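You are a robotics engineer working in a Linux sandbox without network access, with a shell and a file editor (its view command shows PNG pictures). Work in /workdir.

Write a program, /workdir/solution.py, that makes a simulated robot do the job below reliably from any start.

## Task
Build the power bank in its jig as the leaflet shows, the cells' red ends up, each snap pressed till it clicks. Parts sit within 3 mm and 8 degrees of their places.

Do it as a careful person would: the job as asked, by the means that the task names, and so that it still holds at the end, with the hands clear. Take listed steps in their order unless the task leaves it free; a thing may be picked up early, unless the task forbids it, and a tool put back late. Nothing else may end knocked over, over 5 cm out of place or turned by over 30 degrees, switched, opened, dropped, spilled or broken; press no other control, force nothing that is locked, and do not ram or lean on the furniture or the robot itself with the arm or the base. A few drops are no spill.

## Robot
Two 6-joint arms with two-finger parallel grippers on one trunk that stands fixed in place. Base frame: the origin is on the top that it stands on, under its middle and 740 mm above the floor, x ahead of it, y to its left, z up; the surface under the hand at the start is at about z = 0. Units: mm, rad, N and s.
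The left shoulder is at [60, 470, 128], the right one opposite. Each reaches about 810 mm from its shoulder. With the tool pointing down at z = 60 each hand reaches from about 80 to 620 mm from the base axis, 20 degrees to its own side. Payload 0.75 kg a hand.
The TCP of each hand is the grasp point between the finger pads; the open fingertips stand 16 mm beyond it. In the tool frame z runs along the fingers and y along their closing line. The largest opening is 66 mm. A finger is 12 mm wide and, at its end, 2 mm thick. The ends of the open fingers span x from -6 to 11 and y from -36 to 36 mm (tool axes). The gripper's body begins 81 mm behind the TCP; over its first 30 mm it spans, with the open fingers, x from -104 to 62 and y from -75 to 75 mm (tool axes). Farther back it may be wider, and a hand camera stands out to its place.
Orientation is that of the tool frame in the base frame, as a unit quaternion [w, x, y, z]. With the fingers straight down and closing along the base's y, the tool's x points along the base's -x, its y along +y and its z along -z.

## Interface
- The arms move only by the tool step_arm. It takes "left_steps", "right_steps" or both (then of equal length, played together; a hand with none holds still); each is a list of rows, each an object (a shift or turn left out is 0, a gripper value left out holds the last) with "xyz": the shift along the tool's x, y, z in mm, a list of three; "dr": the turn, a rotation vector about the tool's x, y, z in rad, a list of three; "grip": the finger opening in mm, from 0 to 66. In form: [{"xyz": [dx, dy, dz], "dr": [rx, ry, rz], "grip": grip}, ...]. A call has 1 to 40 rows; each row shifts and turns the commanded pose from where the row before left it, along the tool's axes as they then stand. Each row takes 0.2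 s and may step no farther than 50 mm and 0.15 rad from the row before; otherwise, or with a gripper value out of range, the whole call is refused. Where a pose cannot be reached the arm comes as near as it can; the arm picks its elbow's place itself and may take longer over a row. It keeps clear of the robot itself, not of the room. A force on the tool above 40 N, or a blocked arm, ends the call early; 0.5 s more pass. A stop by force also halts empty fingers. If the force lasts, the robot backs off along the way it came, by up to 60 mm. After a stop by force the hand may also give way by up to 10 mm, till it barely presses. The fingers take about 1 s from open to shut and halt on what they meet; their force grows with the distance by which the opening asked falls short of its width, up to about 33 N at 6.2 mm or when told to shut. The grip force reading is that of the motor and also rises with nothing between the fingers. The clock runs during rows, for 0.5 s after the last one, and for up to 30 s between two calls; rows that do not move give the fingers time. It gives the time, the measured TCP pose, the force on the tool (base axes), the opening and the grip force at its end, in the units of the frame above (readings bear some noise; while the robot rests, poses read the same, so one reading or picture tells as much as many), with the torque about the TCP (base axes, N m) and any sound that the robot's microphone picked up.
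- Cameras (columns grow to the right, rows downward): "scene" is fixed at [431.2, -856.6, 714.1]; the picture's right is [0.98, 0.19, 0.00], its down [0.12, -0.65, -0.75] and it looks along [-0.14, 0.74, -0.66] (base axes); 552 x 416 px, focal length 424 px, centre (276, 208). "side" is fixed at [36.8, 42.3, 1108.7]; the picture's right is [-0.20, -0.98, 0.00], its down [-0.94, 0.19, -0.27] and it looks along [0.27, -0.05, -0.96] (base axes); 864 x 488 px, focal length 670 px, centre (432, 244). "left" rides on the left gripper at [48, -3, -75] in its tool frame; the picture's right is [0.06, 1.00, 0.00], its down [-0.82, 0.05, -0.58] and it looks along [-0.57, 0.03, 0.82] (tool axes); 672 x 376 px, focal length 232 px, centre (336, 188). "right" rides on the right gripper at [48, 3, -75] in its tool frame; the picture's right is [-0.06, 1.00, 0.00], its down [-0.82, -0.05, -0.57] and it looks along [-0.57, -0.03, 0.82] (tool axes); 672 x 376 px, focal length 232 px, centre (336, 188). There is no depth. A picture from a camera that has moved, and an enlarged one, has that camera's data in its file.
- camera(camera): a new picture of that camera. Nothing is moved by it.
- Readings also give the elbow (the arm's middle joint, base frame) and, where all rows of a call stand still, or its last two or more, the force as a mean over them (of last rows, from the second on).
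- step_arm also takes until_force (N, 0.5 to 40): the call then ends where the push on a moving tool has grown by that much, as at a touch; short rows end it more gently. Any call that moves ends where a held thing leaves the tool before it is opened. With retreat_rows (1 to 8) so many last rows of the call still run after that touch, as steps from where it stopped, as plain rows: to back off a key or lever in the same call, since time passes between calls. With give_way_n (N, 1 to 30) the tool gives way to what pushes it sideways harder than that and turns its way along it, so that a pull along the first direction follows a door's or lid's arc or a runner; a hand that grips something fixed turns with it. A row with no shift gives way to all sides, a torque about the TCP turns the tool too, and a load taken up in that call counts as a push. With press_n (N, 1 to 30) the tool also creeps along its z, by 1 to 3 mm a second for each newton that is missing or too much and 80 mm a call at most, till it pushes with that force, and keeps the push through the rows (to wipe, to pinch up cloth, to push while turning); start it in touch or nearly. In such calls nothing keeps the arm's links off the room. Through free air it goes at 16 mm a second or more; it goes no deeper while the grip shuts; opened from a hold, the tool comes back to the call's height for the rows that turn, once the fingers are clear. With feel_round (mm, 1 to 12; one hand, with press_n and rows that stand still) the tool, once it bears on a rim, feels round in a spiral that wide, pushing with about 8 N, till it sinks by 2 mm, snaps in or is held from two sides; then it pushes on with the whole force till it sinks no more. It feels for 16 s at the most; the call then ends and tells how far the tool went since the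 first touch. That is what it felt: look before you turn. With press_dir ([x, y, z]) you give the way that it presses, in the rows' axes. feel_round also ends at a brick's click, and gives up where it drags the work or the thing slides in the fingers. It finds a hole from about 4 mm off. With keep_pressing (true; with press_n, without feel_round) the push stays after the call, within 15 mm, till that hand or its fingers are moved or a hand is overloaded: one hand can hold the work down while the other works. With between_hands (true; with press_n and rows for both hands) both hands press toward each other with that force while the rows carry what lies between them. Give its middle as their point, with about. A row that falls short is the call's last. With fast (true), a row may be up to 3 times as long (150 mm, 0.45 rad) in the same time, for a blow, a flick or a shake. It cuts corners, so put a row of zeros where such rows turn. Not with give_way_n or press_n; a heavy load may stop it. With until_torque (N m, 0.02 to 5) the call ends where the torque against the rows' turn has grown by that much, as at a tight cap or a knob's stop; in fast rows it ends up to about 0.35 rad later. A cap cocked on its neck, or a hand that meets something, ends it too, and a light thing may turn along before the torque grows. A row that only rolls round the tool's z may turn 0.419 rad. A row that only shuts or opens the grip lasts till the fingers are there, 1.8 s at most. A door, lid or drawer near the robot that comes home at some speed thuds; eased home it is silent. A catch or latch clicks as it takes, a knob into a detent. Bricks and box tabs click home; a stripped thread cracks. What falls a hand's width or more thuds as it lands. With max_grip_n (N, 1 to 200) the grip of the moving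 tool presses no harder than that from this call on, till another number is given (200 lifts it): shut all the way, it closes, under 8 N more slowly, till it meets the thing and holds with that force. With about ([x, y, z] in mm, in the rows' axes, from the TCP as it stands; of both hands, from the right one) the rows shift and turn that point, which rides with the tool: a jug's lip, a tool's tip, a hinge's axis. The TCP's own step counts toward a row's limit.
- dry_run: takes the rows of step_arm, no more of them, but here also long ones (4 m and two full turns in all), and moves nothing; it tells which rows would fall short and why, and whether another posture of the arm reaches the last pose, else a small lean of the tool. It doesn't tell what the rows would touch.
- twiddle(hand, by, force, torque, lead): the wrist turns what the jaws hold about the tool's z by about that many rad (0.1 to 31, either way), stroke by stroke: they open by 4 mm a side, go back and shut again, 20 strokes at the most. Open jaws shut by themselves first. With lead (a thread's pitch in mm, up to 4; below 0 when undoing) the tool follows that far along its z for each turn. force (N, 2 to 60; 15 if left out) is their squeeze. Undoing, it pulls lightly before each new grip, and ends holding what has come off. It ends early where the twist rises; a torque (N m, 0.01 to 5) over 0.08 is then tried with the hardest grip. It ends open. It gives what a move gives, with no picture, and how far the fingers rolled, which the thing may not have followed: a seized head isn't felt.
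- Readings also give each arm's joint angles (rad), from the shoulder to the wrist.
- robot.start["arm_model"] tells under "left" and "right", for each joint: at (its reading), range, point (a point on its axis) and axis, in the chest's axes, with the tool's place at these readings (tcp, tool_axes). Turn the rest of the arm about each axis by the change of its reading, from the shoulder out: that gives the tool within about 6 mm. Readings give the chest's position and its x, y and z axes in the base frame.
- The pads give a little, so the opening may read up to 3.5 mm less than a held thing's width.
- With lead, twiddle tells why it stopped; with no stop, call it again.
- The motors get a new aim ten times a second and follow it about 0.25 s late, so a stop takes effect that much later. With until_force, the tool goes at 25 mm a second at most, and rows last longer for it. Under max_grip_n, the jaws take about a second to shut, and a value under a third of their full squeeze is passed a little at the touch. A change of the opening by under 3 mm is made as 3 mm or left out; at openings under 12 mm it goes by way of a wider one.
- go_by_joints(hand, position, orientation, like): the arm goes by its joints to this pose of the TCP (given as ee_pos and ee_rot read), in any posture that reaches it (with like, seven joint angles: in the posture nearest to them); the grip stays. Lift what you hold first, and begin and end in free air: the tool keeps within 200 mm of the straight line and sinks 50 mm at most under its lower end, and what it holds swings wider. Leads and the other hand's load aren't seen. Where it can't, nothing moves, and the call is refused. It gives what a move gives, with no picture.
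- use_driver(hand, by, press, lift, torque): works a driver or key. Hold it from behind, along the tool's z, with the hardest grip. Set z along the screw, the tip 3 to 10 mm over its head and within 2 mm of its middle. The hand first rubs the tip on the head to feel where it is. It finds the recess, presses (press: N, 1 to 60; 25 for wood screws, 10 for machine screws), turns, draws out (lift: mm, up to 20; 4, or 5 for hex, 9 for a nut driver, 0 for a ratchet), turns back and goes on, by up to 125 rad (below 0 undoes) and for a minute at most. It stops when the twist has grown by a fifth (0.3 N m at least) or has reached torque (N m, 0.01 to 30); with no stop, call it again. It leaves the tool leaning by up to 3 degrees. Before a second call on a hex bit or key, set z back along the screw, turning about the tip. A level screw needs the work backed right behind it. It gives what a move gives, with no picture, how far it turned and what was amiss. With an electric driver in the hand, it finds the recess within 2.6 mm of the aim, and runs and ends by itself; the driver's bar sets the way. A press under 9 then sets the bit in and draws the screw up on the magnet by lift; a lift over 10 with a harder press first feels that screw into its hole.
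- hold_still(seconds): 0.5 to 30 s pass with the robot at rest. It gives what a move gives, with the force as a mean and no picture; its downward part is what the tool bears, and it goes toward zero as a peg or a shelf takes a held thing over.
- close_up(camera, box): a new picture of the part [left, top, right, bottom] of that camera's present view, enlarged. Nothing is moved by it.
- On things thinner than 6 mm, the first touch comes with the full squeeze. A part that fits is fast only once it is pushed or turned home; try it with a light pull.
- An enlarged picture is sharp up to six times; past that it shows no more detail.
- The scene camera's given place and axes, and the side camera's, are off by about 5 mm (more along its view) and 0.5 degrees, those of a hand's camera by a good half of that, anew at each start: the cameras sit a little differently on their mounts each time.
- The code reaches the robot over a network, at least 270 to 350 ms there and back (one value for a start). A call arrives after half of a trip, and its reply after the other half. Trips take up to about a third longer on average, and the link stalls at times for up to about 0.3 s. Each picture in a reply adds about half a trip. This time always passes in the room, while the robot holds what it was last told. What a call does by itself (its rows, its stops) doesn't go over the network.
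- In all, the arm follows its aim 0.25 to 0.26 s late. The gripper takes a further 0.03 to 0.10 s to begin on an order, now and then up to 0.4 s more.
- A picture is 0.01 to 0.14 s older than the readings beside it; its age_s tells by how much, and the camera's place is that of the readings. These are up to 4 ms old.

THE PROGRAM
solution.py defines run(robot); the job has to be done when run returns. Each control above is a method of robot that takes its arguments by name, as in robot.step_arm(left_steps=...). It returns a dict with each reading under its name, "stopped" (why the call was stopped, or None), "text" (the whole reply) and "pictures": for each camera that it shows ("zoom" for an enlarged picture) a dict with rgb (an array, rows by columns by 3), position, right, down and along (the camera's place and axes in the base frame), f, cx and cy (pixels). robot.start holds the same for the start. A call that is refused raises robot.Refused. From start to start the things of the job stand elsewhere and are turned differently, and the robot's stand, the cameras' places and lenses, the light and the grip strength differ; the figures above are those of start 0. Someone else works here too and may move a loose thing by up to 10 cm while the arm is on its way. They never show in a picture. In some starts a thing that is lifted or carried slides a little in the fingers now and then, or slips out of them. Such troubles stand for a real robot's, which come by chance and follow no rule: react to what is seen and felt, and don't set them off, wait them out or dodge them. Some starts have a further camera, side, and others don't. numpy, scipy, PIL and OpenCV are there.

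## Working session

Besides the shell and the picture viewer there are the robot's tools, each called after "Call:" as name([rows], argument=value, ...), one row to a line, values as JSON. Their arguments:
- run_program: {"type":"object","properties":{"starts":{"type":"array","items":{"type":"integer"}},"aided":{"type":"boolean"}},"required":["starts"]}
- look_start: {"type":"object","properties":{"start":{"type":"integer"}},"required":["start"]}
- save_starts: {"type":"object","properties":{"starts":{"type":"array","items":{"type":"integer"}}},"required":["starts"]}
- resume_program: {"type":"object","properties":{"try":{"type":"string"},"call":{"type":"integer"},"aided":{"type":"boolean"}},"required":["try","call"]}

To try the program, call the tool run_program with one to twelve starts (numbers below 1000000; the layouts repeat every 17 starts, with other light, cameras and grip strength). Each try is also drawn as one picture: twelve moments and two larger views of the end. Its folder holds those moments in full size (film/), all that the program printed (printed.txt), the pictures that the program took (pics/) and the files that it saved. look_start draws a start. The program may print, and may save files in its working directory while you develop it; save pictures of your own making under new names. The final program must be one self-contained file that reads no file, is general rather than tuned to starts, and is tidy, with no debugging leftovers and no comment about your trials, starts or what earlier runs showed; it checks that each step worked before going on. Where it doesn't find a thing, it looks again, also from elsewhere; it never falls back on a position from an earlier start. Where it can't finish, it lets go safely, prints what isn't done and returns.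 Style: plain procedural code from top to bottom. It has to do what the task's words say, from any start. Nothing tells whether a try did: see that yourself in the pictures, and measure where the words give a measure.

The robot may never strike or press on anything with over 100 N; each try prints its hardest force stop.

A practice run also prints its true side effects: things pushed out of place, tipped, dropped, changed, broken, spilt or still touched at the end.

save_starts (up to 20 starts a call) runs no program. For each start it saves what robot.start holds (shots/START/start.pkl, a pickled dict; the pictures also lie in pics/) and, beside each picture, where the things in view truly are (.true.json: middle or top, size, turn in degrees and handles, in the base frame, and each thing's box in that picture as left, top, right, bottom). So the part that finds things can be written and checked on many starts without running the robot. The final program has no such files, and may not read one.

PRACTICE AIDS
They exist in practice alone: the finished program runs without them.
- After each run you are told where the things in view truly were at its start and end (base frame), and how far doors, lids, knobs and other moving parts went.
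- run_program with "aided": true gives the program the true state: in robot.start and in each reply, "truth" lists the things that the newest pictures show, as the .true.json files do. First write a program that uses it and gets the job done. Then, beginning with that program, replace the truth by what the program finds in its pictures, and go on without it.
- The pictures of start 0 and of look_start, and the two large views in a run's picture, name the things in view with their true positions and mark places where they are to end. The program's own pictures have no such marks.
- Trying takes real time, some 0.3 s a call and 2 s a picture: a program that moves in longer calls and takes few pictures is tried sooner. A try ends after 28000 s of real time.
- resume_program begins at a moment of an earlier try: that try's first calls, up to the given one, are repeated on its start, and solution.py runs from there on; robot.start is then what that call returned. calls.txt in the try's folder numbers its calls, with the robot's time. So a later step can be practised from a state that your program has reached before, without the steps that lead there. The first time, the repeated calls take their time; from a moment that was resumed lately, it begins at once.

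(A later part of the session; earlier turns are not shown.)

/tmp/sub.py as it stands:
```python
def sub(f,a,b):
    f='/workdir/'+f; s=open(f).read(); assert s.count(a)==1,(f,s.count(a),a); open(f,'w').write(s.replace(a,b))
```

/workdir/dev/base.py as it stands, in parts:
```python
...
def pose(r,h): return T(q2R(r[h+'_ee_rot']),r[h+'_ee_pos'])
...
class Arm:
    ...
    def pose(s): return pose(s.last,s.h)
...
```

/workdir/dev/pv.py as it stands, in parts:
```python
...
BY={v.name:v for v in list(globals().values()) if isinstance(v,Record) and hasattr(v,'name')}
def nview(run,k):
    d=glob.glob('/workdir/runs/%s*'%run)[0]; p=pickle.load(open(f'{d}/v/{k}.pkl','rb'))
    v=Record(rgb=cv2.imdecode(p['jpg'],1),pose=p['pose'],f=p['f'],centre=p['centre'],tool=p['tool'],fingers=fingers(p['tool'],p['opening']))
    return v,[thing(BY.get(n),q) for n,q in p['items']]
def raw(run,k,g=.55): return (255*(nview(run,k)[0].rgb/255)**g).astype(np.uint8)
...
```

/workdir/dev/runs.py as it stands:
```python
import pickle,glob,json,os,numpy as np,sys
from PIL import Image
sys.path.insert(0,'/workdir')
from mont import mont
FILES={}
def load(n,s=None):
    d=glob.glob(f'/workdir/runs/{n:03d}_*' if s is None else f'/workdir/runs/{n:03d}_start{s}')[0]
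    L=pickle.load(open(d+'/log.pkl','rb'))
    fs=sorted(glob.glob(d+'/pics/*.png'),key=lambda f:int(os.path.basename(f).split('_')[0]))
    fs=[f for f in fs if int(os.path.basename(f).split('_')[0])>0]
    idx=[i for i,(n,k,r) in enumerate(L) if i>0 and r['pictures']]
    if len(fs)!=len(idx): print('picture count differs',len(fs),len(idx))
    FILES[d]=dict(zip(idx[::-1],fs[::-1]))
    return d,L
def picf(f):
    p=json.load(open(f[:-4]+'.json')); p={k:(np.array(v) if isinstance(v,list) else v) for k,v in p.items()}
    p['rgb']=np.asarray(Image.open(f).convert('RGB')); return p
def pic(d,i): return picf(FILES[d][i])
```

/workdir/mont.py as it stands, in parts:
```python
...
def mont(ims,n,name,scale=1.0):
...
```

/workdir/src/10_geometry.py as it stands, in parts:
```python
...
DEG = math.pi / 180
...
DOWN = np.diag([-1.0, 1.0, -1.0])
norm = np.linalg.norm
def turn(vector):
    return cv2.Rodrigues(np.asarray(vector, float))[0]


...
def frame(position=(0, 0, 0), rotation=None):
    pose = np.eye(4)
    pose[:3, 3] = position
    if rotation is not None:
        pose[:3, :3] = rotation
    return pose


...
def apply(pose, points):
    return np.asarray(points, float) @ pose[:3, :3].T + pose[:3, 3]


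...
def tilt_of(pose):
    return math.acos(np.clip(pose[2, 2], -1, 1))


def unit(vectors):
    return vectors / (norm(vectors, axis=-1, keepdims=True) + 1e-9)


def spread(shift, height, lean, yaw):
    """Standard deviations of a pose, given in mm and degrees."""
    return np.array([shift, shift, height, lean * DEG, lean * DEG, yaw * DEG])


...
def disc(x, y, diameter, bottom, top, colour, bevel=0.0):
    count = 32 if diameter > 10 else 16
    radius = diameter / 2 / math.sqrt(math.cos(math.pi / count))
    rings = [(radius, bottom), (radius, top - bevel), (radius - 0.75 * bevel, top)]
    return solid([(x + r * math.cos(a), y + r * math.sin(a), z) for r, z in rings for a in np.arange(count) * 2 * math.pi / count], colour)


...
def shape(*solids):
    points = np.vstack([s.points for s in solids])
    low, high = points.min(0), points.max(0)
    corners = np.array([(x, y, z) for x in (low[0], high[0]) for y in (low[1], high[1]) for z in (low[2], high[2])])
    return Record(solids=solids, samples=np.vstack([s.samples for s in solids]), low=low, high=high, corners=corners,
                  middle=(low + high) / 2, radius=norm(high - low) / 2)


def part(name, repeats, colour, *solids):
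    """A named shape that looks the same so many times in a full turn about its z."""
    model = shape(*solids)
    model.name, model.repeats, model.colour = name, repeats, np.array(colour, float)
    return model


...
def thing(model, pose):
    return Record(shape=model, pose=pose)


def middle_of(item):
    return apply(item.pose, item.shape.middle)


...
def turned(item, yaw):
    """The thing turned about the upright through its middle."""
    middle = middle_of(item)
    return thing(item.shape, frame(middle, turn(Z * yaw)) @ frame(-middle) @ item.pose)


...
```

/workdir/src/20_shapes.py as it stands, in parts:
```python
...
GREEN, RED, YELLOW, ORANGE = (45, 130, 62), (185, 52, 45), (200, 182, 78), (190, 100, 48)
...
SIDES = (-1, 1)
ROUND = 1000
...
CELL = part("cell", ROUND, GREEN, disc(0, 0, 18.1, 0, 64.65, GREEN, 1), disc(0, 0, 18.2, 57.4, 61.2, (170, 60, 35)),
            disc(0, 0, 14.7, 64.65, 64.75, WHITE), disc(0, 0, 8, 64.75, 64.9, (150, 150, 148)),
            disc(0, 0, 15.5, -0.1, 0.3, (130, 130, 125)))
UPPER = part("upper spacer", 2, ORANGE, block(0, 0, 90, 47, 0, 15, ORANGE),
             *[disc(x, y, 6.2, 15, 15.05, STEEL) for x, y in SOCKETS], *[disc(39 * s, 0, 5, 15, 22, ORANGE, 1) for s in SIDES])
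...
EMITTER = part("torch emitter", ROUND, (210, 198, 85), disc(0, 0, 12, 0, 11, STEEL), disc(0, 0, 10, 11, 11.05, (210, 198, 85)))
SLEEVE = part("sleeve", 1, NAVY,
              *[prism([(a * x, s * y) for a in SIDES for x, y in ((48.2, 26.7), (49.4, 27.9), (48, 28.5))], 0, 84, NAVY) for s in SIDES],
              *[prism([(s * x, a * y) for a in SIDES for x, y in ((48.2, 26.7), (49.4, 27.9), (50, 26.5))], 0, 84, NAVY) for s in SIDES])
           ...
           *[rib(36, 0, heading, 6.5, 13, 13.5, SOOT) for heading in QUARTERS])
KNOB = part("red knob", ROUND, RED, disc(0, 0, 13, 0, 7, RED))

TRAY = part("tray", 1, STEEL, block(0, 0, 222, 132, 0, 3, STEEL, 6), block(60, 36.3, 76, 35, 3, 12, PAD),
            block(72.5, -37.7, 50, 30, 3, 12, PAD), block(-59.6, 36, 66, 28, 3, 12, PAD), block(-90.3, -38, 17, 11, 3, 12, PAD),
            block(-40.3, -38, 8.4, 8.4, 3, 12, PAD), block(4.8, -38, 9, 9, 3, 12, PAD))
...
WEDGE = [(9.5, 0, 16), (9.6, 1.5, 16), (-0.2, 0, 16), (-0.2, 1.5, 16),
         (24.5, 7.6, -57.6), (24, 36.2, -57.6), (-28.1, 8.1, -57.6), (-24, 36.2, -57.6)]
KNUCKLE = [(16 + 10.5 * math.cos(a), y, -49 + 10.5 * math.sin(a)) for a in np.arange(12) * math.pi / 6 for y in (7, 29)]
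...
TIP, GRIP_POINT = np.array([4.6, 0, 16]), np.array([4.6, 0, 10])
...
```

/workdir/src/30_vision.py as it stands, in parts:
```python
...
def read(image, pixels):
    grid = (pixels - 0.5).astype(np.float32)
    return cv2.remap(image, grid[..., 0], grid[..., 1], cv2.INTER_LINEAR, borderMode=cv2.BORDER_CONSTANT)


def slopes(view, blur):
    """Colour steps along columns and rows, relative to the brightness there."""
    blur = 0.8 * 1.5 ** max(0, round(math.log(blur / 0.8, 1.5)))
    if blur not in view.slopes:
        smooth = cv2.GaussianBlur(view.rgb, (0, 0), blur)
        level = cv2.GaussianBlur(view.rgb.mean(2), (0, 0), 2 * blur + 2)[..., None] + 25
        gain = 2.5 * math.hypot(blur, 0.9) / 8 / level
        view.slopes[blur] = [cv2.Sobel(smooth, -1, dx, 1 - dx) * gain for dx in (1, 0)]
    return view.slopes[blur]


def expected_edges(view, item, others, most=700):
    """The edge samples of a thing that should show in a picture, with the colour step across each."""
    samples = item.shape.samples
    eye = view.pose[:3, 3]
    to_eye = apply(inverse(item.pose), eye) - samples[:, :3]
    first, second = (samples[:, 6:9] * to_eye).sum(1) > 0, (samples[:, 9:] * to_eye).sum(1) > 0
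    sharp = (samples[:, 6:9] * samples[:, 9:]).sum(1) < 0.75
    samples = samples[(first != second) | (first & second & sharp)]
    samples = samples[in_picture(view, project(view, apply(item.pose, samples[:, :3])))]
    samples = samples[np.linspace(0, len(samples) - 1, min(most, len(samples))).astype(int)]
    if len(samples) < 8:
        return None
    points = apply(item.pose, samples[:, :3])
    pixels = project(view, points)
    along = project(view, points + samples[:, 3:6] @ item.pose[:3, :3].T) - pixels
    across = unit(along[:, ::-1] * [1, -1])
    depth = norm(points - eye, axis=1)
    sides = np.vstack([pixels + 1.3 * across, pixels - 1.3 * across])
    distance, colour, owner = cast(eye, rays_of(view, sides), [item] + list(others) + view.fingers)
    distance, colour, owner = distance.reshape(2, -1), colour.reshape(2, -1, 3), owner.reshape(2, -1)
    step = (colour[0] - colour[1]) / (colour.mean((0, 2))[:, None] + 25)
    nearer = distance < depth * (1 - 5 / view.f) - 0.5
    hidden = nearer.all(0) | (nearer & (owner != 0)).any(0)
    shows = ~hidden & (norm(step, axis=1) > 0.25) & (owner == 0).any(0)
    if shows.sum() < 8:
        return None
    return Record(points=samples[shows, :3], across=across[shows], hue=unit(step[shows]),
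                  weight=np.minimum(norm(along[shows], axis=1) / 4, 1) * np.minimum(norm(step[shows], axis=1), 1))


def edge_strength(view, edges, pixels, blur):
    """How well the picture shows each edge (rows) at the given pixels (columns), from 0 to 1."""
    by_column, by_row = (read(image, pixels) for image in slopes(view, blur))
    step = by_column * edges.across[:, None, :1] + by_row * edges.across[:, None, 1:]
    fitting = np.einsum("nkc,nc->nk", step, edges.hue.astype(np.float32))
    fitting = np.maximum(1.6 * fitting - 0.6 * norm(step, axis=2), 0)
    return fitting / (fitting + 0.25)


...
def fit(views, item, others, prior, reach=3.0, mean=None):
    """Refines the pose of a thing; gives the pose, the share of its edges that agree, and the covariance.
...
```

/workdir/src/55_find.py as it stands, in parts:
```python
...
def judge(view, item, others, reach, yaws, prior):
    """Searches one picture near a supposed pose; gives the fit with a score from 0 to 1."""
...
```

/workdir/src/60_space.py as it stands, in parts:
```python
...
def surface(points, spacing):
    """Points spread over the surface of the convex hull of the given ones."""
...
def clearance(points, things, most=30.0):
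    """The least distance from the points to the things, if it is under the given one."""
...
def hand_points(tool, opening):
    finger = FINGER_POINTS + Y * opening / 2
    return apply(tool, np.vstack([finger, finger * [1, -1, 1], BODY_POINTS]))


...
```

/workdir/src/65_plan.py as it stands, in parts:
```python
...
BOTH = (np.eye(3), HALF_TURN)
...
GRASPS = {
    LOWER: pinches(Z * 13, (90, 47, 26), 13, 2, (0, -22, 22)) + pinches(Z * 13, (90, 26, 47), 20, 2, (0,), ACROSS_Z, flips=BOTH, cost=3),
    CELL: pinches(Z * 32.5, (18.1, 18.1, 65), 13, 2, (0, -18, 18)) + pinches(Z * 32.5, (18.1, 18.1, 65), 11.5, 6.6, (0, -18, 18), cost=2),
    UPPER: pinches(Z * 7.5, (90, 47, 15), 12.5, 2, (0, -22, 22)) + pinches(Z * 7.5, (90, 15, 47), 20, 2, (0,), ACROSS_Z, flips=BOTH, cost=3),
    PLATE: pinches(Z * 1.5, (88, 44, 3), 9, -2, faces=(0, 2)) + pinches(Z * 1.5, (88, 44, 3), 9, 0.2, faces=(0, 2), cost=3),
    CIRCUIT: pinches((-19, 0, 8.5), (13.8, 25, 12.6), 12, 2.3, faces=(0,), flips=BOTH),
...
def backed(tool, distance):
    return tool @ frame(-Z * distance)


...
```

View /workdir/view/a.png

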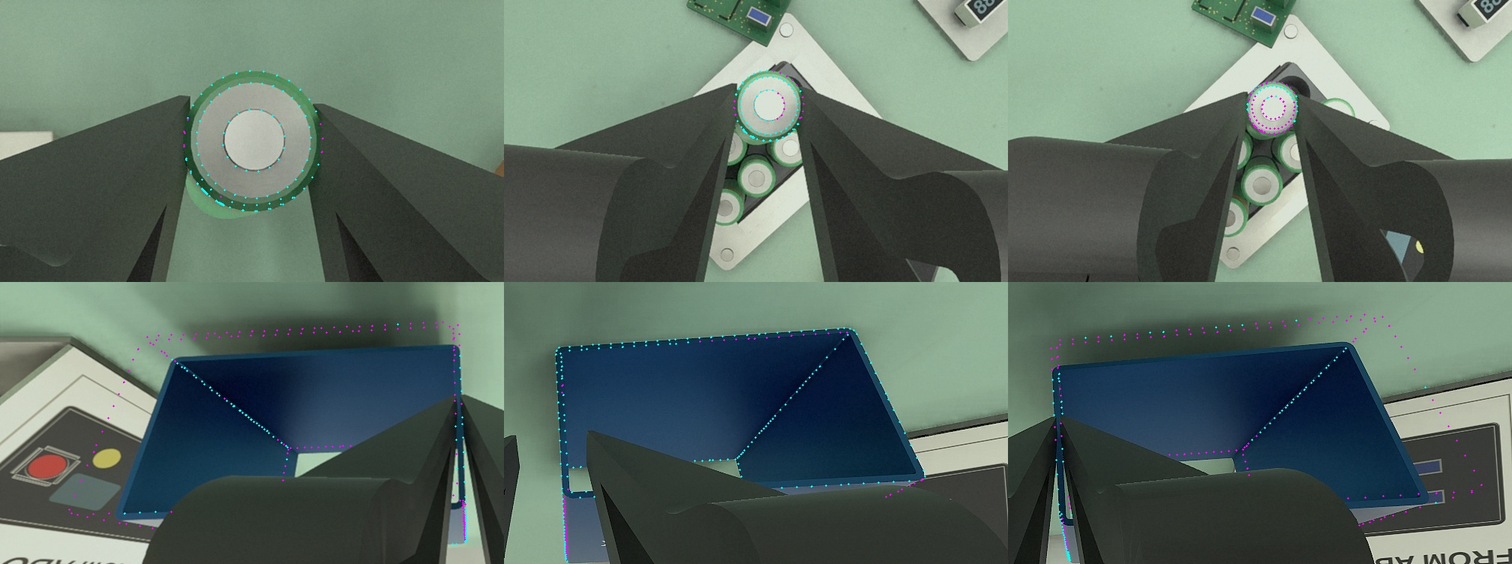

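```bash
cd /workdir && python3 - <<'E'
import pickle,glob
for s,a,b in ((49,434,446),(38,559,571),(49,467,477),(41,489,498)):
    d=glob.glob('/workdir/runs/021_start%d*'%s)[0]; L=pickle.load(open(d+'/log.pkl','rb'))
    for i in range(a,b):
        n,k,r=L[i]
        print(i,n[:5],r.get('right_ee_pos'),r.get('right_opening'),r.get('right_force'),[(t['centre'],t['yaw'],t['tilt']) for t in r.get('truth') or [] if 'sleeve' in t['name']])
    print()
E
grep "sight sleeve" runs/021_start49*/notes.txt | head -4
```

```text
434 step_ [418.0, -220.6, 103.9] 28.9 [0.2, 0.6, 3.8] [([502.0, -201.0, 28.0], 70.0, 90)]
435 step_ [417.7, -220.8, 102.6] 19.8 [-1.6, -0.7, 0.9] [([502.0, -201.0, 28.0], 70.0, 90)]
436 close None None None [([502.0, -201.0, 28.0], 70.0, 90)]
437 step_ [440.6, -225.9, 69.4] 19.5 [-2.7, 0.7, 11.8] [([506.0, -200.0, 28.0], 70.0, 90)]
438 step_ [438.5, -230.5, 54.9] 19.8 [0.8, 1.3, 0.3] [([506.0, -200.0, 28.0], 70.0, 90)]
439 step_ [439.9, -230.3, 59.8] 19.8 [0.4, -0.1, 0.9] [([506.0, -200.0, 28.0], 70.0, 90)]
440 close None None None [([506.0, -200.0, 28.0], 70.0, 90)]
441 step_ [454.3, -233.0, 40.0] 19.8 [-5.1, -4.2, 1.3] [([513.0, -202.0, 28.0], 73.0, 90)]
442 step_ [455.5, -232.6, 43.1] 19.8 [-2.6, -1.9, -0.4] [([515.0, -202.0, 28.0], 74.0, 90)]
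443 step_ [455.5, -232.4, 43.2] 1.3 [-1.5, -1.2, -0.3] [([516.0, -202.0, 28.0], 72.0, 90)]
444 step_ [453.9, -232.9, 62.8] 1.0 [-0.1, 0.0, -5.9] [([515.0, -204.0, 47.0], 71.0, 90)]
445 close None None None [([515.0, -204.0, 48.0], 71.0, 90)]

559 step_ [433.5, -221.8, 100.4] 65.8 [1.0, 0.9, 3.4] [([475.0, -139.0, 28.0], 7.0, 90)]
560 step_ [433.5, -222.1, 98.7] 19.6 [-0.6, 0.4, 2.0] [([475.0, -139.0, 28.0], 7.0, 90)]
561 close None None None [([475.0, -139.0, 28.0], 7.0, 90)]
562 step_ [434.9, -193.6, 62.4] 19.6 [-5.9, -3.2, 0.6] [([475.0, -137.0, 28.0], 6.0, 90)]
563 close None None None [([475.0, -137.0, 28.0], 6.0, 90)]
564 step_ [428.9, -179.7, 40.9] 19.6 [-0.6, -0.3, 2.2] [([476.0, -128.0, 28.0], 3.0, 90)]
565 step_ [434.4, -183.2, 45.4] 19.6 [0.6, -0.6, 0.4] [([476.0, -128.0, 28.0], 3.0, 90)]
566 step_ [432.5, -179.8, 46.5] 19.6 [0.2, -0.2, 0.4] [([476.0, -128.0, 28.0], 3.0, 90)]
567 step_ [433.1, -180.4, 44.4] 19.6 [-1.9, -0.7, -0.5] [([476.0, -128.0, 28.0], 3.0, 90)]
568 step_ [433.2, -180.5, 44.4] 1.0 [-1.4, -1.4, -0.1] [([476.0, -127.0, 28.0], 4.0, 90)]
569 step_ [432.1, -180.8, 64.2] 1.0 [-0.5, 1.8, -5.5] [([475.0, -127.0, 47.0], 4.0, 90)]
570 close None None None [([475.0, -127.0, 48.0], 4.0, 90)]

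467 step_ [463.2, -132.0, 99.9] 65.8 [1.7, 1.5, 3.6] [([518.0, -204.0, 28.0], 70.0, 90)]
468 step_ [462.6, -132.3, 97.9] 20.0 [-2.1, -3.0, 0.9] [([518.0, -204.0, 28.0], 70.0, 90)]
469 close None None None [([518.0, -204.0, 28.0], 70.0, 90)]
470 step_ [486.6, -139.5, 62.3] 20.0 [-6.6, -7.5, 1.0] [([518.0, -204.0, 28.0], 70.0, 90)]
471 close None None None [([518.0, -204.0, 28.0], 70.0, 90)]
472 step_ [500.2, -144.1, 44.7] 20.0 [-4.4, -2.3, 2.1] [([526.0, -206.0, 28.0], 67.0, 90)]
473 step_ [499.9, -143.7, 43.4] 20.0 [2.1, 1.4, 0.7] [([526.0, -206.0, 28.0], 67.0, 90)]
474 step_ [499.8, -143.7, 43.3] 1.0 [2.6, 2.5, 1.2] [([526.0, -208.0, 28.0], 68.0, 90)]
475 step_ [498.8, -143.4, 63.6] 1.0 [-0.3, -0.7, -5.6] [([525.0, -207.0, 48.0], 69.0, 90)]
476 close None None None [([525.0, -207.0, 48.0], 69.0, 90)]

489 step_ [414.8, -321.2, 91.1] 28.8 [0.8, 1.7, 3.3] [([429.0, -420.0, 28.0], -141.0, 90)]
490 step_ [414.1, -320.9, 89.4] 19.7 [-2.0, -2.5, 1.6] [([429.0, -420.0, 28.0], -141.0, 90)]
491 close None None None [([429.0, -420.0, 28.0], -141.0, 90)]
492 step_ [430.9, -342.3, 55.2] 19.7 [-1.5, -0.7, 1.8] [([429.0, -420.0, 28.0], -141.0, 90)]
493 close None None None [([429.0, -420.0, 28.0], -141.0, 90)]
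494 step_ [439.0, -353.1, 36.6] 19.7 [-0.7, -0.7, 1.4] [([431.0, -423.0, 28.0], -143.0, 90)]
495 step_ [439.7, -353.1, 36.9] 1.2 [1.7, 2.6, 6.8] [([431.0, -423.0, 29.0], -142.0, 90)]
496 step_ [440.4, -353.2, 58.0] 1.2 [0.0, 0.0, -6.6] [([431.0, -424.0, 49.0], -142.0, 90)]
497 close None None None [([431.0, -424.0, 49.0], -142.0, 90)]

436 sight sleeve 0.66 0.74 [-2.6  1.9 -1.6  1.2  0.1  0.6] #134
440 sight sleeve 0.73 0.84 [ 3.3  0.9  1.  -0.4 -0.4 -0.2] #135
469 sight sleeve 0.70 0.79 [ 0.8  0.6  0.   0.3 -0.3 -0.2] #141
471 sight sleeve 0.70 0.81 [-0.6 -0.   0.1 -0.1  0.   0.1] #142
```

```bash
cd /workdir && cat > dev/st1.py <<'E'
import pickle,glob,re,sys,numpy as np
np.set_printoptions(precision=1,suppress=True,linewidth=200)
rows={}
for d in sorted(glob.glob('/workdir/runs/%s_*'%sys.argv[1])):
    for l in open(d+'/notes.txt'):
        m=re.match(r'(\d+) held (.*?) ([\d.]+) ([\d.]+) \[(.*)\]',l)
        if m: rows.setdefault(m[2],[]).append((d[-2:],int(m[1]),float(m[3]),np.array(m[5].split(),float)))
for n,r in rows.items():
    a=np.array([x[3] for x in r]); print(n,len(r),'q',np.percentile([x[2] for x in r],[5,50]).round(2),'p90',np.percentile(abs(a),90,axis=0))
    for x in r:
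        if abs(x[3][:3]).max()>2 or abs(x[3][3:]).max()>2: print('    ',*x)
E
python3 dev/st1.py 021
```

```text
lower spacer 47 q [0.9 0.9] p90 [0.2 0.  0.1 0.1 0.1 0.1]
cell 315 q [0.7 0.8] p90 [1.  0.6 1.  0.6 1.  0.2]
     34 637 0.6 [-2.7 -0.1 -2.3  0.1 -3.2  0.1]
     34 737 0.83 [ 1.3  0.  -3.  -0.  -0.3 -0. ]
     34 891 0.8 [-0.9  0.2  2.6 -0.  -2.3  0.5]
     34 918 0.91 [ 1.7  0.1 -2.7 -0.3  1.   0.6]
     34 936 0.73 [ 2.1  0.2  1.6 -0.2  0.8  0.2]
     35 243 0.88 [ 2.5  0.4  1.8 -0.3  2.5 -0.2]
     35 274 0.9 [ 2.6  0.5  2.  -0.3  2.7 -0.2]
     35 280 0.64 [-1.1  0.6  5.  -0.1  0.6 -0. ]
     35 371 0.8 [-2.6 -2.2 -2.4  1.1 -1.6  1.6]
     38 257 0.7 [ 2.1 -1.6  0.8  1.6  2.2  0.2]
     41 211 0.79 [ 2.1  0.2 -1.  -0.2  1.5 -0. ]
     43 351 0.9 [-0.7  0.9  3.7 -0.5  6.4  0.5]
     43 377 0.84 [-5.6  1.3  1.2 -0.6 -2.3 -0.9]
     48 133 0.84 [ 0.  -0.3  2.1  0.3 -0.4 -0.1]
upper spacer 63 q [0.8 0.9] p90 [0.3 0.1 0.4 0.3 0.2 0.1]
     36 357 0.97 [-1.  -0.  10.3 -0.1 -0.2  0.1]
     36 444 0.99 [ 0.9 -0.1  2.9 -0.   3.6  0.1]
     36 510 0.74 [-0.2  0.4 -0.2 -2.5 -0.2  0.5]
contact plate 44 q [0.8 0.8] p90 [0.1 0.  0.3 0.6 0.3 0.1]
charging circuit 41 q [0.8 0.9] p90 [0.2 0.1 0.4 0.2 0.2 0.2]
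     39 448 0.8 [-0.1  0.1  1.7 -0.2 -3.3  0.3]
torch emitter 27 q [0.7 0.8] p90 [0.6 0.3 1.1 0.3 1.4 0. ]
     41 436 0.7 [ 0.6 -0.1 -1.1 -0.1  2.3  0. ]
     41 439 0.72 [-0.   0.2 -0.2  0.4 -3.7  0. ]
     48 408 0.78 [ 0.9  0.4 -2.7  0.3 -0.7  0. ]
charge display 25 q [0.8 0.9] p90 [0.3 0.1 0.6 0.2 0.9 0.3]
sleeve 106 q [0.4 0.9] p90 [1.8 0.6 1.4 0.4 0.4 0.6]
     35 578 0.82 [ 2.4  0.3  2.5 -1.7 -0.  -0.6]
     35 580 0.91 [ 0.2  0.9  1.4  0.2 -2.7  0.8]
     38 573 0.4 [-14.    2.1 -24.8   0.1 -24.2  -1.4]
     39 545 0.77 [ 5.5 -0.6  3.7  0.4  0.   0.3]
     41 497 0.93 [ 3.1  1.2  1.8 -0.3 -0.1  0.9]
     41 587 0.8 [-4.7 -0.4  0.8  0.3 -3.8 -0. ]
     43 574 0.82 [ 5.3  1.4  0.9 -1.7  0.2  0.4]
     47 478 0.81 [ 4.3  0.3  0.5 -1.   0.1 -0.4]
     48 486 0.84 [ 2.7 -0.4  4.9 -1.3 -0.1 -0.1]
     48 489 0.96 [-0.4 -0.7  2.2  0.9 -0.2  1.2]
     49 503 0.86 [ 4.5  0.2  4.  -0.7 -0.1  0.1]
     49 546 0.88 [ 1.1  0.2  4.2 -0.   0.1 -0. ]
     49 569 0.57 [-4.7 -0.9  3.8  0.7 -0.1  0.3]
top cap 45 q [0.9 0.9] p90 [0.3 0.1 0.4 0.2 0.3 0.2]
     49 729 0.96 [-1.4  0.1  3.3  0.   0.9 -0.6]
red knob 24 q [0.8 0.8] p90 [0.4 0.1 0.7 0.1 1.9 0. ]
     38 733 0.91 [-0.4 -0.1  0.1  0.   2.1  0. ]
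     43 684 0.97 [-0.5 -0.1 -0.   0.   2.5  0. ]
     49 758 0.97 [-1.1 -0.1  0.3  0.   2.5 -0. ]
```

```bash
cd /workdir && cat dev/pv.py dev/sub.py; sed -n 1,12p dev/s0.py; python3 - <<'E'
import pickle,glob
L=pickle.load(open(glob.glob('/workdir/runs/021_start34*')[0]+'/log.pkl','rb'))
print([t for t in L[322][2]['truth'] if t['tilt']>10][:2])
E
```

```text
exec(open('/workdir/dev/vis.py').read())
BY={v.name:v for v in list(globals().values()) if isinstance(v,Record) and hasattr(v,'name')}
def nview(run,k):
    d=glob.glob('/workdir/runs/%s*'%run)[0]; p=pickle.load(open(f'{d}/v/{k}.pkl','rb'))
    v=Record(rgb=cv2.imdecode(p['jpg'],1),pose=p['pose'],f=p['f'],centre=p['centre'],tool=p['tool'],fingers=fingers(p['tool'],p['opening']))
    return v,[thing(BY.get(n),q) for n,q in p['items']]
def raw(run,k,g=.55): return (255*(nview(run,k)[0].rgb/255)**g).astype(np.uint8)
if __name__=='__main__' and len(sys.argv)>3:
    mont([raw(sys.argv[1],k) for k in sys.argv[3:]],int(sys.argv[2]),'/workdir/view/a.png',1)
def wire(view,item,box=None,k=3,g=.55,others=(),col=(255,0,0)):
    im=(255*(view.rgb/255)**g).astype(np.uint8); x0,y0,x1,y1=box or (0,0,im.shape[1],im.shape[0])
    im=cv2.resize(im[y0:y1,x0:x1],None,fx=k,fy=k,interpolation=cv2.INTER_CUBIC)
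    s=item.shape.samples; P=apply(item.pose,np.vstack([s[:,:3]+s[:,3:6]*f for f in (-.25,.25)])); eye=view.pose[:3,3]
    d=cast(eye,unit(P-eye),[item]+list(others))[0]; vis=d>norm(P-eye,axis=1)-.05
    for u in (project(view,P[vis])-[x0,y0])*k-.5: cv2.circle(im,(int(u[0]*8),int(u[1]*8)),8,col,-1,8,3)
    return im
from scipy.spatial import cKDTree
def pfit(make,p0,obs,reaches=(1.0,.7,.5,.4),sd=1.0,pose_sd=None):
    """obs: list of (view,pose,others)"""
    names=list(p0); p=np.array([p0[n] for n in names],float); first=p.copy(); n=len(p)
    obs=[(Record(**{**vars(v),'rgb':v.rgb.astype(np.float32),'slopes':{}}),q,o) for v,q,o in obs]; poses=[o[1] for o in obs]
    for reach in reaches:
        m=make(**dict(zip(names,p))); S=m.samples; D=[]
        key=lambda S:np.c_[S[:,:3],.05*(S[:,6:9]+S[:,9:])]
        for k in range(n):
            S2=make(**dict(zip(names,p+1e-3*np.eye(n)[k]))).samples; d,j=cKDTree(key(S2)).query(key(S)); D.append((S2[j,:3]-S[:,:3])/1e-3*(d<.01)[:,None])
        D=np.array(D); tree=cKDTree(S[:,:3]); N=n+6*len(obs); H=np.zeros((N,N)); g=np.zeros(N); tot=0
        for k,(v,_,oth) in enumerate(obs):
            e=expected_edges(v,thing(m,poses[k]),oth,most=5000)
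            if e is None: continue
            sp=max(2,reach/pixel_size(v,thing(m,poses[k]))); off,cl=match_edges(v,e,poses[k],sp); Jp=edge_jacobian(v,e,poses[k]); i=tree.query(e.points)[1]
            J=np.zeros((len(i),N)); J[:,:n]=np.einsum('knc,nc->nk',D[:,i],Jp[:,:3]@poses[k][:3,:3]); J[:,n+6*k:n+6*k+6]=Jp
            w=e.weight*cl*(cl>.12)/(1+(off/(.5*sp))**2); H+=J.T@(J*w[:,None]); g+=J.T@(w*off); tot+=w.sum()
            H[n+6*k:n+6*k+6,n+6*k:n+6*k+6]+=np.diag(1/(spread(1,1,.5,.5) if pose_sd is None else pose_sd)**2)
        H[range(n),range(n)]+=1/sd**2; g[:n]-=(p-first)/sd**2
        dx=np.linalg.solve(H,g); p+=dx[:n]; poses=[nudge(q,dx[n+6*k:n+6*k+6]) for k,q in enumerate(poses)]
    s=np.sqrt(np.diag(np.linalg.inv(H)))[:n]
    print(round(tot),', '.join('%s=%.2f(%.2f)'%x for x in zip(names,p,s))); return make(**dict(zip(names,p))),poses
def sub(f,a,b):
    f='/workdir/'+f; s=open(f).read(); assert s.count(a)==1,(f,s.count(a),a); open(f,'w').write(s.replace(a,b))
exec(open('/workdir/dev/vis.py').read())
import time
def truth_of(st):
    t=st['truth']; return t['things'] if isinstance(t,dict) else t
def survey_of(n,s):
    d,L=load(n,s); st=L[0][2]; st=dict(st,pictures={h:picf(f'{d}/pics/000_{h}.png') for h in('left','right')})
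    A={h:make_arm(Record(start=st),h) for h in('left','right')}; views=[]
    for i,(nm,k,r) in enumerate(L):
        if nm=='close_up':
            a=A[k['camera']]; p=pic(d,i); a.robot.close_up=lambda **k:{'pictures':{'zoom':p}}; views.append(look(a)); views[-1].tag=r['tag']
        elif i:
            for a in A.values(): take_readings(a,r)
[{'name': 'round cell', 'centre': [340.0, 73.0, 9.0], 'size': [18.0, 18.0, 65.0], 'yaw': 36.0, 'tilt': 90, 'foot_top_z': [-3.0, 21.0]}, {'name': 'round cell', 'centre': [202.0, -152.0, 14.0], 'size': [18.0, 18.0, 65.0], 'yaw': -76.0, 'tilt': 82, 'foot_top_z': [-3.0, 31.0]}]
```

```bash
cd /workdir && cat > dev/b1.py <<'E'
import sys; sys.argv=sys.argv[:1]+[]
exec(open('/workdir/dev/pv.py').read())
import re
def cases(pat,word='sight',name='cell',tn='round'):
    out=[]
    for d in sorted(glob.glob('/workdir/runs/%s*'%pat)):
        L=None
        for l in open(d+'/notes.txt'):
            m=re.match(r'(\d+) %s %s .*#(\d+)'%(word,name),l)
            if not m: continue
            L=L or pickle.load(open(d+'/log.pkl','rb')); p=pickle.load(open(f'{d}/v/{m[2]}.pkl','rb')); q=p['items'][0][1]
            mid=apply(q,BY[name].middle); T=[t for t in L[int(m[1])][2].get('truth') or [] if tn in t['name']]
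            if not T: continue
            t=min(T,key=lambda t:norm(t['centre']-mid))
            if norm(t['centre']-mid)<16: out.append((os.path.basename(d),int(m[2]),t,q))
    return out
import os
if not os.path.exists('/workdir/dev/cells.pkl'): pickle.dump(cases('021'),open('/workdir/dev/cells.pkl','wb'))
C=pickle.load(open('/workdir/dev/cells.pkl','rb'))
def bench(lying,n=3):
    rng=np.random.default_rng(0); E=[]
    for run,k,t,q in [c for c in C if (c[2]['tilt']>45)==lying][::1 if lying else 4]:
        v,_=nview(run,k); it=thing(CELL,q); it.pose=frame(t['centre']-middle_of(it))@q; e=[]
        for _ in range(n):
            s=turned(thing(CELL,frame(rng.normal(0,2.5,3)*[1,1,.6])@it.pose),rng.normal(0,3)*DEG*lying)
            r=judge(v,s,[],14,np.array([-8,-4,0,4,8] if lying else [0])*DEG,spread(10,4,2,8)); sc=r.score
            r=fit([v],thing(CELL,r.pose),[],spread(10,4,2,8),1.2,s.pose); e.append(np.r_[middle_of(thing(CELL,r.pose))-t['centre'],tilt_of(r.pose)/DEG-t['tilt'],sc,r.quality])
        E.append(np.array(e))
    E=np.array(E); d=norm(E[...,:3],axis=2)
    print('lying' if lying else 'upright',len(E),'err med/p90/max',np.percentile(d,[50,90,100]).round(1),'scatter',np.percentile(norm(E[...,:3].std(1),axis=1),[50,90]).round(2),'tilt',np.percentile(abs(E[...,3]),[50,90]).round(1),'score',np.percentile(E[...,4],[10,50]).round(2),'q',np.percentile(E[...,5],[10,50]).round(2))
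    return E
E
cat > /tmp/t.py <<'E'
exec(open('/workdir/dev/b1.py').read())
E=bench(True); bench(False)
L=[c for c in C if c[2]['tilt']>45]
print([(c[0][-2:],c[1],round(float(norm(e[:,:3],axis=1).mean()),1)) for c,e in zip(L,E)])
mont([raw(c[0],c[1],.8) for c in L[::2][:12]],4,'/workdir/view/a.png',.55)
E
export OPENBLAS_NUM_THREADS=1; time python3 /tmp/t.py
```

```text
lying 37 err med/p90/max [3.3 6.8 9.9] scatter [0.03 1.68] tilt [0.5 2.2] score [0.34 0.58] q [0.41 0.73]
upright 40 err med/p90/max [ 4.   7.3 10. ] scatter [0.09 0.46] tilt [0.9 1.2] score [0.65 0.76] q [0.72 0.84]
[('34', 79, 3.3), ('34', 80, 3.0), ('34', 84, 6.4), ('34', 85, 9.0), ('34', 88, 3.9), ('34', 89, 2.0), ('34', 99, 5.7), ('34', 165, 1.3), ('34', 166, 0.8), ('34', 182, 1.4), ('34', 183, 2.0), ('34', 199, 3.0), ('34', 200, 2.2), ('34', 216, 2.6), ('34', 219, 1.7), ('34', 220, 2.6), ('34', 224, 5.6), ('34', 225, 4.3), ('35', 85, 2.9), ('35', 86, 2.6), ('35', 90, 2.5), ('35', 91, 2.8), ('36', 73, 7.2), ('36', 74, 6.9), ('39', 80, 6.2), ('39', 83, 5.9), ('39', 84, 6.2), ('43', 71, 7.4), ('43', 72, 6.0), ('43', 75, 6.6), ('43', 76, 6.3), ('43', 84, 5.7), ('43', 85, 6.4), ('43', 89, 2.8), ('43', 90, 4.2), ('47', 74, 2.6), ('47', 75, 2.2)]
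real	0m18.124s
user	0m16.026s
sys	0m1.959s
```

View /workdir/view/a.png

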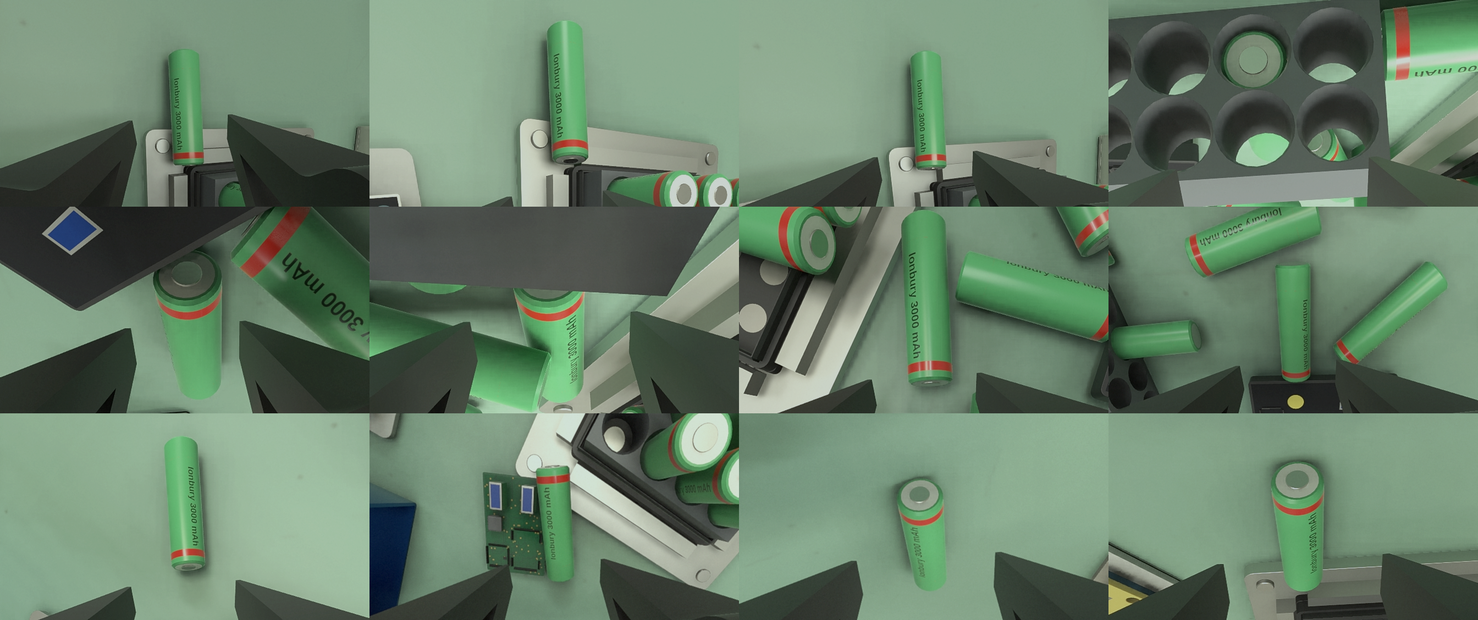

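```bash
cd /workdir && python3 - <<'E'
exec(open('dev/sub.py').read())
sub('dev/b1.py',"d=norm(E[...,:3],axis=2)","d=abs(E[...,2])")
sub('src/30_vision.py',"level = cv2.GaussianBlur(view.rgb.mean(2), (0, 0), 2 * blur + 2)[..., None] + 25","level = cv2.GaussianBlur(view.rgb, (0, 0), 2 * blur + 2) + 25")
sub('src/30_vision.py',"step = (colour[0] - colour[1]) / (colour.mean((0, 2))[:, None] + 25)","step = (colour[0] - colour[1]) / (colour.mean(0) + 25) @ item.shape.stress")
sub('src/30_vision.py',"hue=unit(step[shows]),\n","hue=unit(step[shows]), stress=item.shape.stress,\n")
sub('src/30_vision.py',"step = by_column * edges.across[:, None, :1] + by_row * edges.across[:, None, 1:]","step = (by_column * edges.across[:, None, :1] + by_row * edges.across[:, None, 1:]) @ edges.stress")
sub('src/10_geometry.py',"middle=(low + high) / 2, radius=norm(high - low) / 2)","middle=(low + high) / 2, radius=norm(high - low) / 2, stress=np.eye(3))")
E
cat > /tmp/t.py <<'E'
exec(open('/workdir/dev/b1.py').read())
G=np.ones((3,3))/3
for c,w in ((1,1),(2,1),(2,.6),(3,.7),(3,.4),(4,.5)):
    CELL.stress=c*(np.eye(3)-G)+w*G; print(c,w); E=bench(True,2); bench(False,2)
E
head -12 dev/vis.py | cut -c1-200; export OPENBLAS_NUM_THREADS=1; time python3 /tmp/t.py
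```

```text
import sys,glob; sys.path.insert(0,'/workdir/dev')
from runs import *
import base
for _f in sorted(glob.glob('/workdir/src/*.py')): exec(compile(open(_f).read(),_f,'exec'))
np.set_printoptions(precision=2,suppress=True,linewidth=200)
def V(p,pose=None): return make_view(p,base.campose(p) if pose is None else pose,np.ones(3))
def draw(view,items,others=(),gamma=.7,scale=1):
    view=Record(**{**vars(view),'rgb':view.rgb.astype(np.float32),'slopes':{}})
    im=(255*(view.rgb/255)**gamma).astype(np.uint8)
    if scale!=1: im=cv2.resize(im,None,fx=scale,fy=scale,interpolation=cv2.INTER_CUBIC)
    for it in items:
        e=expected_edges(view,it,[o for o in list(items)+list(others) if o is not it],most=1500)
1 1
lying 37 err med/p90/max [1.2 3.3 7.4] scatter [0.04 1.69] tilt [0.5 2.4] score [0.39 0.61] q [0.49 0.75]
upright 40 err med/p90/max [0.8 2.1 3.5] scatter [0.05 0.24] tilt [0.9 1.1] score [0.69 0.78] q [0.75 0.85]
2 1
lying 37 err med/p90/max [1.1 3.3 5.3] scatter [0.02 0.27] tilt [0.5 2.7] score [0.44 0.69] q [0.57 0.79]
upright 40 err med/p90/max [1.  2.1 3.5] scatter [0.05 0.39] tilt [0.9 1.2] score [0.68 0.8 ] q [0.74 0.87]
2 0.6
lying 37 err med/p90/max [1.1 3.4 4.9] scatter [0.01 0.2 ] tilt [0.5 2.7] score [0.47 0.74] q [0.58 0.84]
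upright 40 err med/p90/max [1.1 2.2 3.5] scatter [0.08 0.5 ] tilt [0.8 1.2] score [0.7  0.83] q [0.75 0.91]
3 0.7
lying 37 err med/p90/max [1.4 3.1 4.1] scatter [0.01 0.13] tilt [0.5 1.6] score [0.5  0.77] q [0.62 0.86]
upright 40 err med/p90/max [1.1 2.3 5.4] scatter [0.09 1.11] tilt [0.8 1.1] score [0.75 0.85] q [0.8  0.91]
3 0.4
lying 37 err med/p90/max [1.3 3.  4.5] scatter [0.01 0.11] tilt [0.5 1.4] score [0.56 0.82] q [0.69 0.89]
upright 40 err med/p90/max [0.9 2.3 3.4] scatter [0.03 0.4 ] tilt [0.8 1.1] score [0.79 0.87] q [0.87 0.95]
4 0.5
lying 37 err med/p90/max [1.3 3.1 4.4] scatter [0.01 0.08] tilt [0.5 1.7] score [0.55 0.8 ] q [0.67 0.88]
upright 40 err med/p90/max [1.1 2.3 3.6] scatter [0.06 0.79] tilt [0.8 1.1] score [0.81 0.86] q [0.88 0.94]
real	1m8.526s
user	1m0.491s
sys	0m6.718s
```

```bash
cd /workdir && cat > /tmp/t.py <<'E'
exec(open('/workdir/dev/pv.py').read())
import re
G=np.ones((3,3))/3; K={}
for d in sorted(glob.glob('/workdir/runs/021*')):
    for l in open(d+'/notes.txt'):
        m=re.match(r'(\d+) (sight) (.*?) ([\d.]+) .*#(\d+)',l)
        if m and float(m[4])>.3: K.setdefault(m[3],[]).append((d.split('/')[-1],int(m[5])))
for name,cs in K.items():
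    if name=='cell': continue
    M=BY[name]
    for c,w in ((1,1),(2,.7),(3,.4)):
        M.stress=c*(np.eye(3)-G)+w*G; rng=np.random.default_rng(0); E=[]
        for run,k in cs[:16]:
            v,(it,)=nview(run,k); e=[]
            for _ in range(2):
                s=turned(thing(M,frame(rng.normal(0,3,3)*[1,1,.6])@it.pose),rng.normal(0,3)*DEG*(M.repeats<9))
                r=judge(v,s,[],14,np.array([-8,-4,0,4,8] if M.repeats<9 else [0])*DEG,spread(10,4,2,8)); sc=r.score
                r=fit([v],thing(M,r.pose),[],spread(10,4,2,8),1.2,s.pose); e.append(np.r_[middle_of(thing(M,r.pose))-middle_of(it),sc,r.quality])
            E.append(e)
        E=np.array(E); print(name[:8],c,w,'err',np.percentile(norm(E[...,:3],axis=2),[50,90,100]).round(1),'score',np.percentile(E[...,3],[10,50]).round(2),'q',np.percentile(E[...,4],[10,50]).round(2))
E
export OPENBLAS_NUM_THREADS=1; time python3 /tmp/t.py
```

```text
lower sp 1 1 err [0. 0. 0.] score [0.82 0.84] q [0.9  0.92]
lower sp 2 0.7 err [0. 0. 0.] score [0.81 0.84] q [0.89 0.93]
lower sp 3 0.4 err [0.1 0.1 0.1] score [0.84 0.87] q [0.93 0.96]
upper sp 1 1 err [0.2 0.6 3.7] score [0.62 0.77] q [0.75 0.9 ]
upper sp 2 0.7 err [0.1 1.2 1.5] score [0.7  0.83] q [0.84 0.98]
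upper sp 3 0.4 err [0.1 0.7 1.5] score [0.77 0.82] q [0.93 0.96]
contact  1 1 err [0.3 0.5 0.8] score [0.64 0.72] q [0.89 0.96]
contact  2 0.7 err [0.2 0.5 0.6] score [0.65 0.74] q [0.92 0.96]
contact  3 0.4 err [0.3 0.5 0.6] score [0.62 0.68] q [0.86 0.88]
charging 1 1 err [0.  0.  0.1] score [0.65 0.73] q [0.84 0.9 ]
charging 2 0.7 err [0.1 0.1 0.1] score [0.63 0.72] q [0.81 0.88]
charging 3 0.4 err [0.2 0.3 0.5] score [0.54 0.62] q [0.66 0.76]
torch em 1 1 err [1.2 6.2 7.4] score [0.46 0.55] q [0.52 0.7 ]
torch em 2 0.7 err [1.3 5.  5.9] score [0.48 0.54] q [0.54 0.6 ]
torch em 3 0.4 err [1.7 4.5 5.1] score [0.37 0.44] q [0.43 0.46]
charge d 1 1 err [0.7 1.  1.1] score [0.78 0.88] q [0.94 0.97]
charge d 2 0.7 err [0.6 1.  1.1] score [0.67 0.82] q [0.78 0.9 ]
charge d 3 0.4 err [0.5 1.  1.1] score [0.57 0.72] q [0.65 0.68]
sleeve 1 1 err [0.1 1.5 2.7] score [0.44 0.59] q [0.63 0.74]
sleeve 2 0.7 err [0.3 1.4 3.9] score [0.45 0.61] q [0.64 0.79]
sleeve 3 0.4 err [0.4 1.  3.6] score [0.45 0.67] q [0.64 0.86]
top cap 1 1 err [0.  0.2 0.3] score [0.86 0.91] q [0.93 0.98]
top cap 2 0.7 err [0.  0.2 0.3] score [0.85 0.89] q [0.91 0.97]
top cap 3 0.4 err [0.2 0.4 0.5] score [0.77 0.84] q [0.83 0.91]
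red knob 1 1 err [0.8 1.8 2.9] score [0.31 0.56] q [0.69 0.75]
red knob 2 0.7 err [0.9 2.2 2.7] score [0.38 0.7 ] q [0.83 0.9 ]
red knob 3 0.4 err [0.9 2.3 2.4] score [0.38 0.74] q [0.92 0.94]
real	1m29.465s
user	1m17.662s
sys	0m10.491s
```

```bash
cd /workdir && python3 - <<'E'
exec(open('dev/sub.py').read())
sub('src/20_shapes.py','KNOB = part("red knob", ROUND, RED, disc(0, 0, 13, 0, 7, RED))\n','''KNOB = part("red knob", ROUND, RED, disc(0, 0, 13, 0, 7, RED))
for vivid in (CELL, UPPER, SLEEVE, KNOB):
    vivid.stress = 3 * np.eye(3) - 2.6 / 3  # at their edges a step in hue counts for more than one in brightness
''')
sub('src/20_shapes.py','part("sleeve", 1,','part("sleeve", 2,')
E
cat > /tmp/t.py <<'E'
exec(open('/workdir/dev/vis.py').read())
for M,H in GRASPS.items():
    bad=[]
    for h in H:
        op=min(h.width+2*(9 if h.width<5 else 4.5),66)
        c=min(clearance(hand_points(backed(h.pose,d),op),[thing(M,np.eye(4))]) for d in (0,12,28,48))
        c0=clearance(hand_points(h.pose,h.width),[thing(M,np.eye(4))])
        if c<2.5 or c0<-.8: bad.append((round(h.width),round(math.degrees(math.acos(-h.pose[2,2]))),round(float(c),1),round(float(c0),1)))
    print(M.name,len(H),sorted(set(bad)))
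for deg in (33.75,45,56.25):
  for fl in (0,1):
    for depth in (19,15):
        r=[]
        for y in range(-8,13,2):
            rot=turn(X*deg*DEG)@turn(Z*math.pi/2)@DOWN@BOTH[fl]; tip=np.array([49.1,0,84])+depth*rot[:,2]-Y*y*np.sign(rot[1,2]); P=frame(tip-rot@TIP,rot)
            pts=np.vstack([surface(WEDGE,2),surface(KNUCKLE,3)]); 
            walls=thing(shape(*SLEEVE.solids[:2]),np.eye(4)); r.append(min(clearance(apply(P,(pts+Y*o)*[1,s,1]),[walls]) for s in SIDES for o in (1,10)))
        print(deg,fl,depth,np.round(r,1))
E
export OPENBLAS_NUM_THREADS=1; time python3 /tmp/t.py
```

```text
lower spacer 176 []
cell 176 []
upper spacer 176 [(15, 90, -1.9, -1.0), (15, 90, -1.5, -1.4), (15, 90, -1.5, -1.3), (15, 90, -1.5, -1.0), (15, 90, -1.3, -1.2), (15, 90, -1.3, -1.0), (15, 90, -1.3, -0.9), (15, 90, -1.1, -1.3), (15, 90, -1.0, -1.0), (15, 90, -1.0, -0.9), (15, 90, -0.8, -1.2)]
contact plate 44 []
charging circuit 22 [(25, 0, 2.3, 0.0), (25, 11, 2.3, 0.0), (25, 23, 2.2, 0.0), (25, 23, 2.3, -0.0), (25, 34, 2.2, 0.0), (25, 34, 2.3, -0.0), (25, 45, 2.0, 0.0), (25, 45, 2.2, 0.0), (25, 45, 2.3, -0.0), (25, 56, 1.5, 0.0), (25, 56, 2.2, 0.0), (25, 56, 2.3, -0.0)]
torch emitter 44 []
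charge display 176 []
sleeve 312 [(2, 34, 2.3, 0.0), (2, 45, -0.2, -0.2), (2, 56, -0.8, -0.7), (2, 56, -0.7, 0.0), (2, 124, -0.8, -0.7), (2, 124, -0.7, 0.0), (2, 135, -0.2, -0.2), (2, 146, 2.3, 0.0)]
top cap 176 []
red knob 44 []
33.75 0 19 [4.2 6.2 8.2 8.2 7.5 6.3 5.3 4.4 3.3 2.5 1.3]
33.75 0 15 [6.4 8.4 9.8 9.  7.8 7.1 5.8 5.1 3.9 2.9 2. ]
33.75 1 19 [ 4.   5.6  5.   4.2  3.1  2.7  1.4  0.8  0.4 -0.4 -0.9]
33.75 1 15 [ 6.2  6.9  6.   5.   4.2  3.7  2.6  1.7  1.  -0.  -0.5]
45 0 19 [ 1.9  3.9  5.9  5.5  4.6  3.7  3.1  2.1  1.4  0.5 -0.2]
45 0 15 [4.7 6.7 6.9 6.  5.1 4.4 3.4 2.9 1.9 1.2 0.4]
45 1 19 [ 1.7  1.8  1.2  0.8  0.1 -0.7 -0.8 -0.8 -0.9 -0.9 -0.8]
45 1 15 [ 3.6  3.   2.2  1.7  0.9  0.5 -0.3 -0.4 -0.7 -0.6 -0.9]
56.25 0 19 [ 0.2  2.2  2.5  1.8  1.2  0.8  0.1 -0.6 -0.9 -0.6 -0.7]
56.25 0 15 [ 3.6  3.7  3.1  2.4  2.   1.4  0.6  0.2 -0.5 -0.6 -0.7]
56.25 1 19 [-0.9 -0.7 -0.9 -0.8 -0.7 -0.9 -0.9 -0.9 -0.8 -0.9 -0.7]
56.25 1 15 [-0.8 -0.8 -0.9 -0.8 -0.8 -0.8 -0.9 -0.9 -0.9 -0.9 -0.8]
real	0m34.522s
user	0m34.144s
sys	0m0.283s
```

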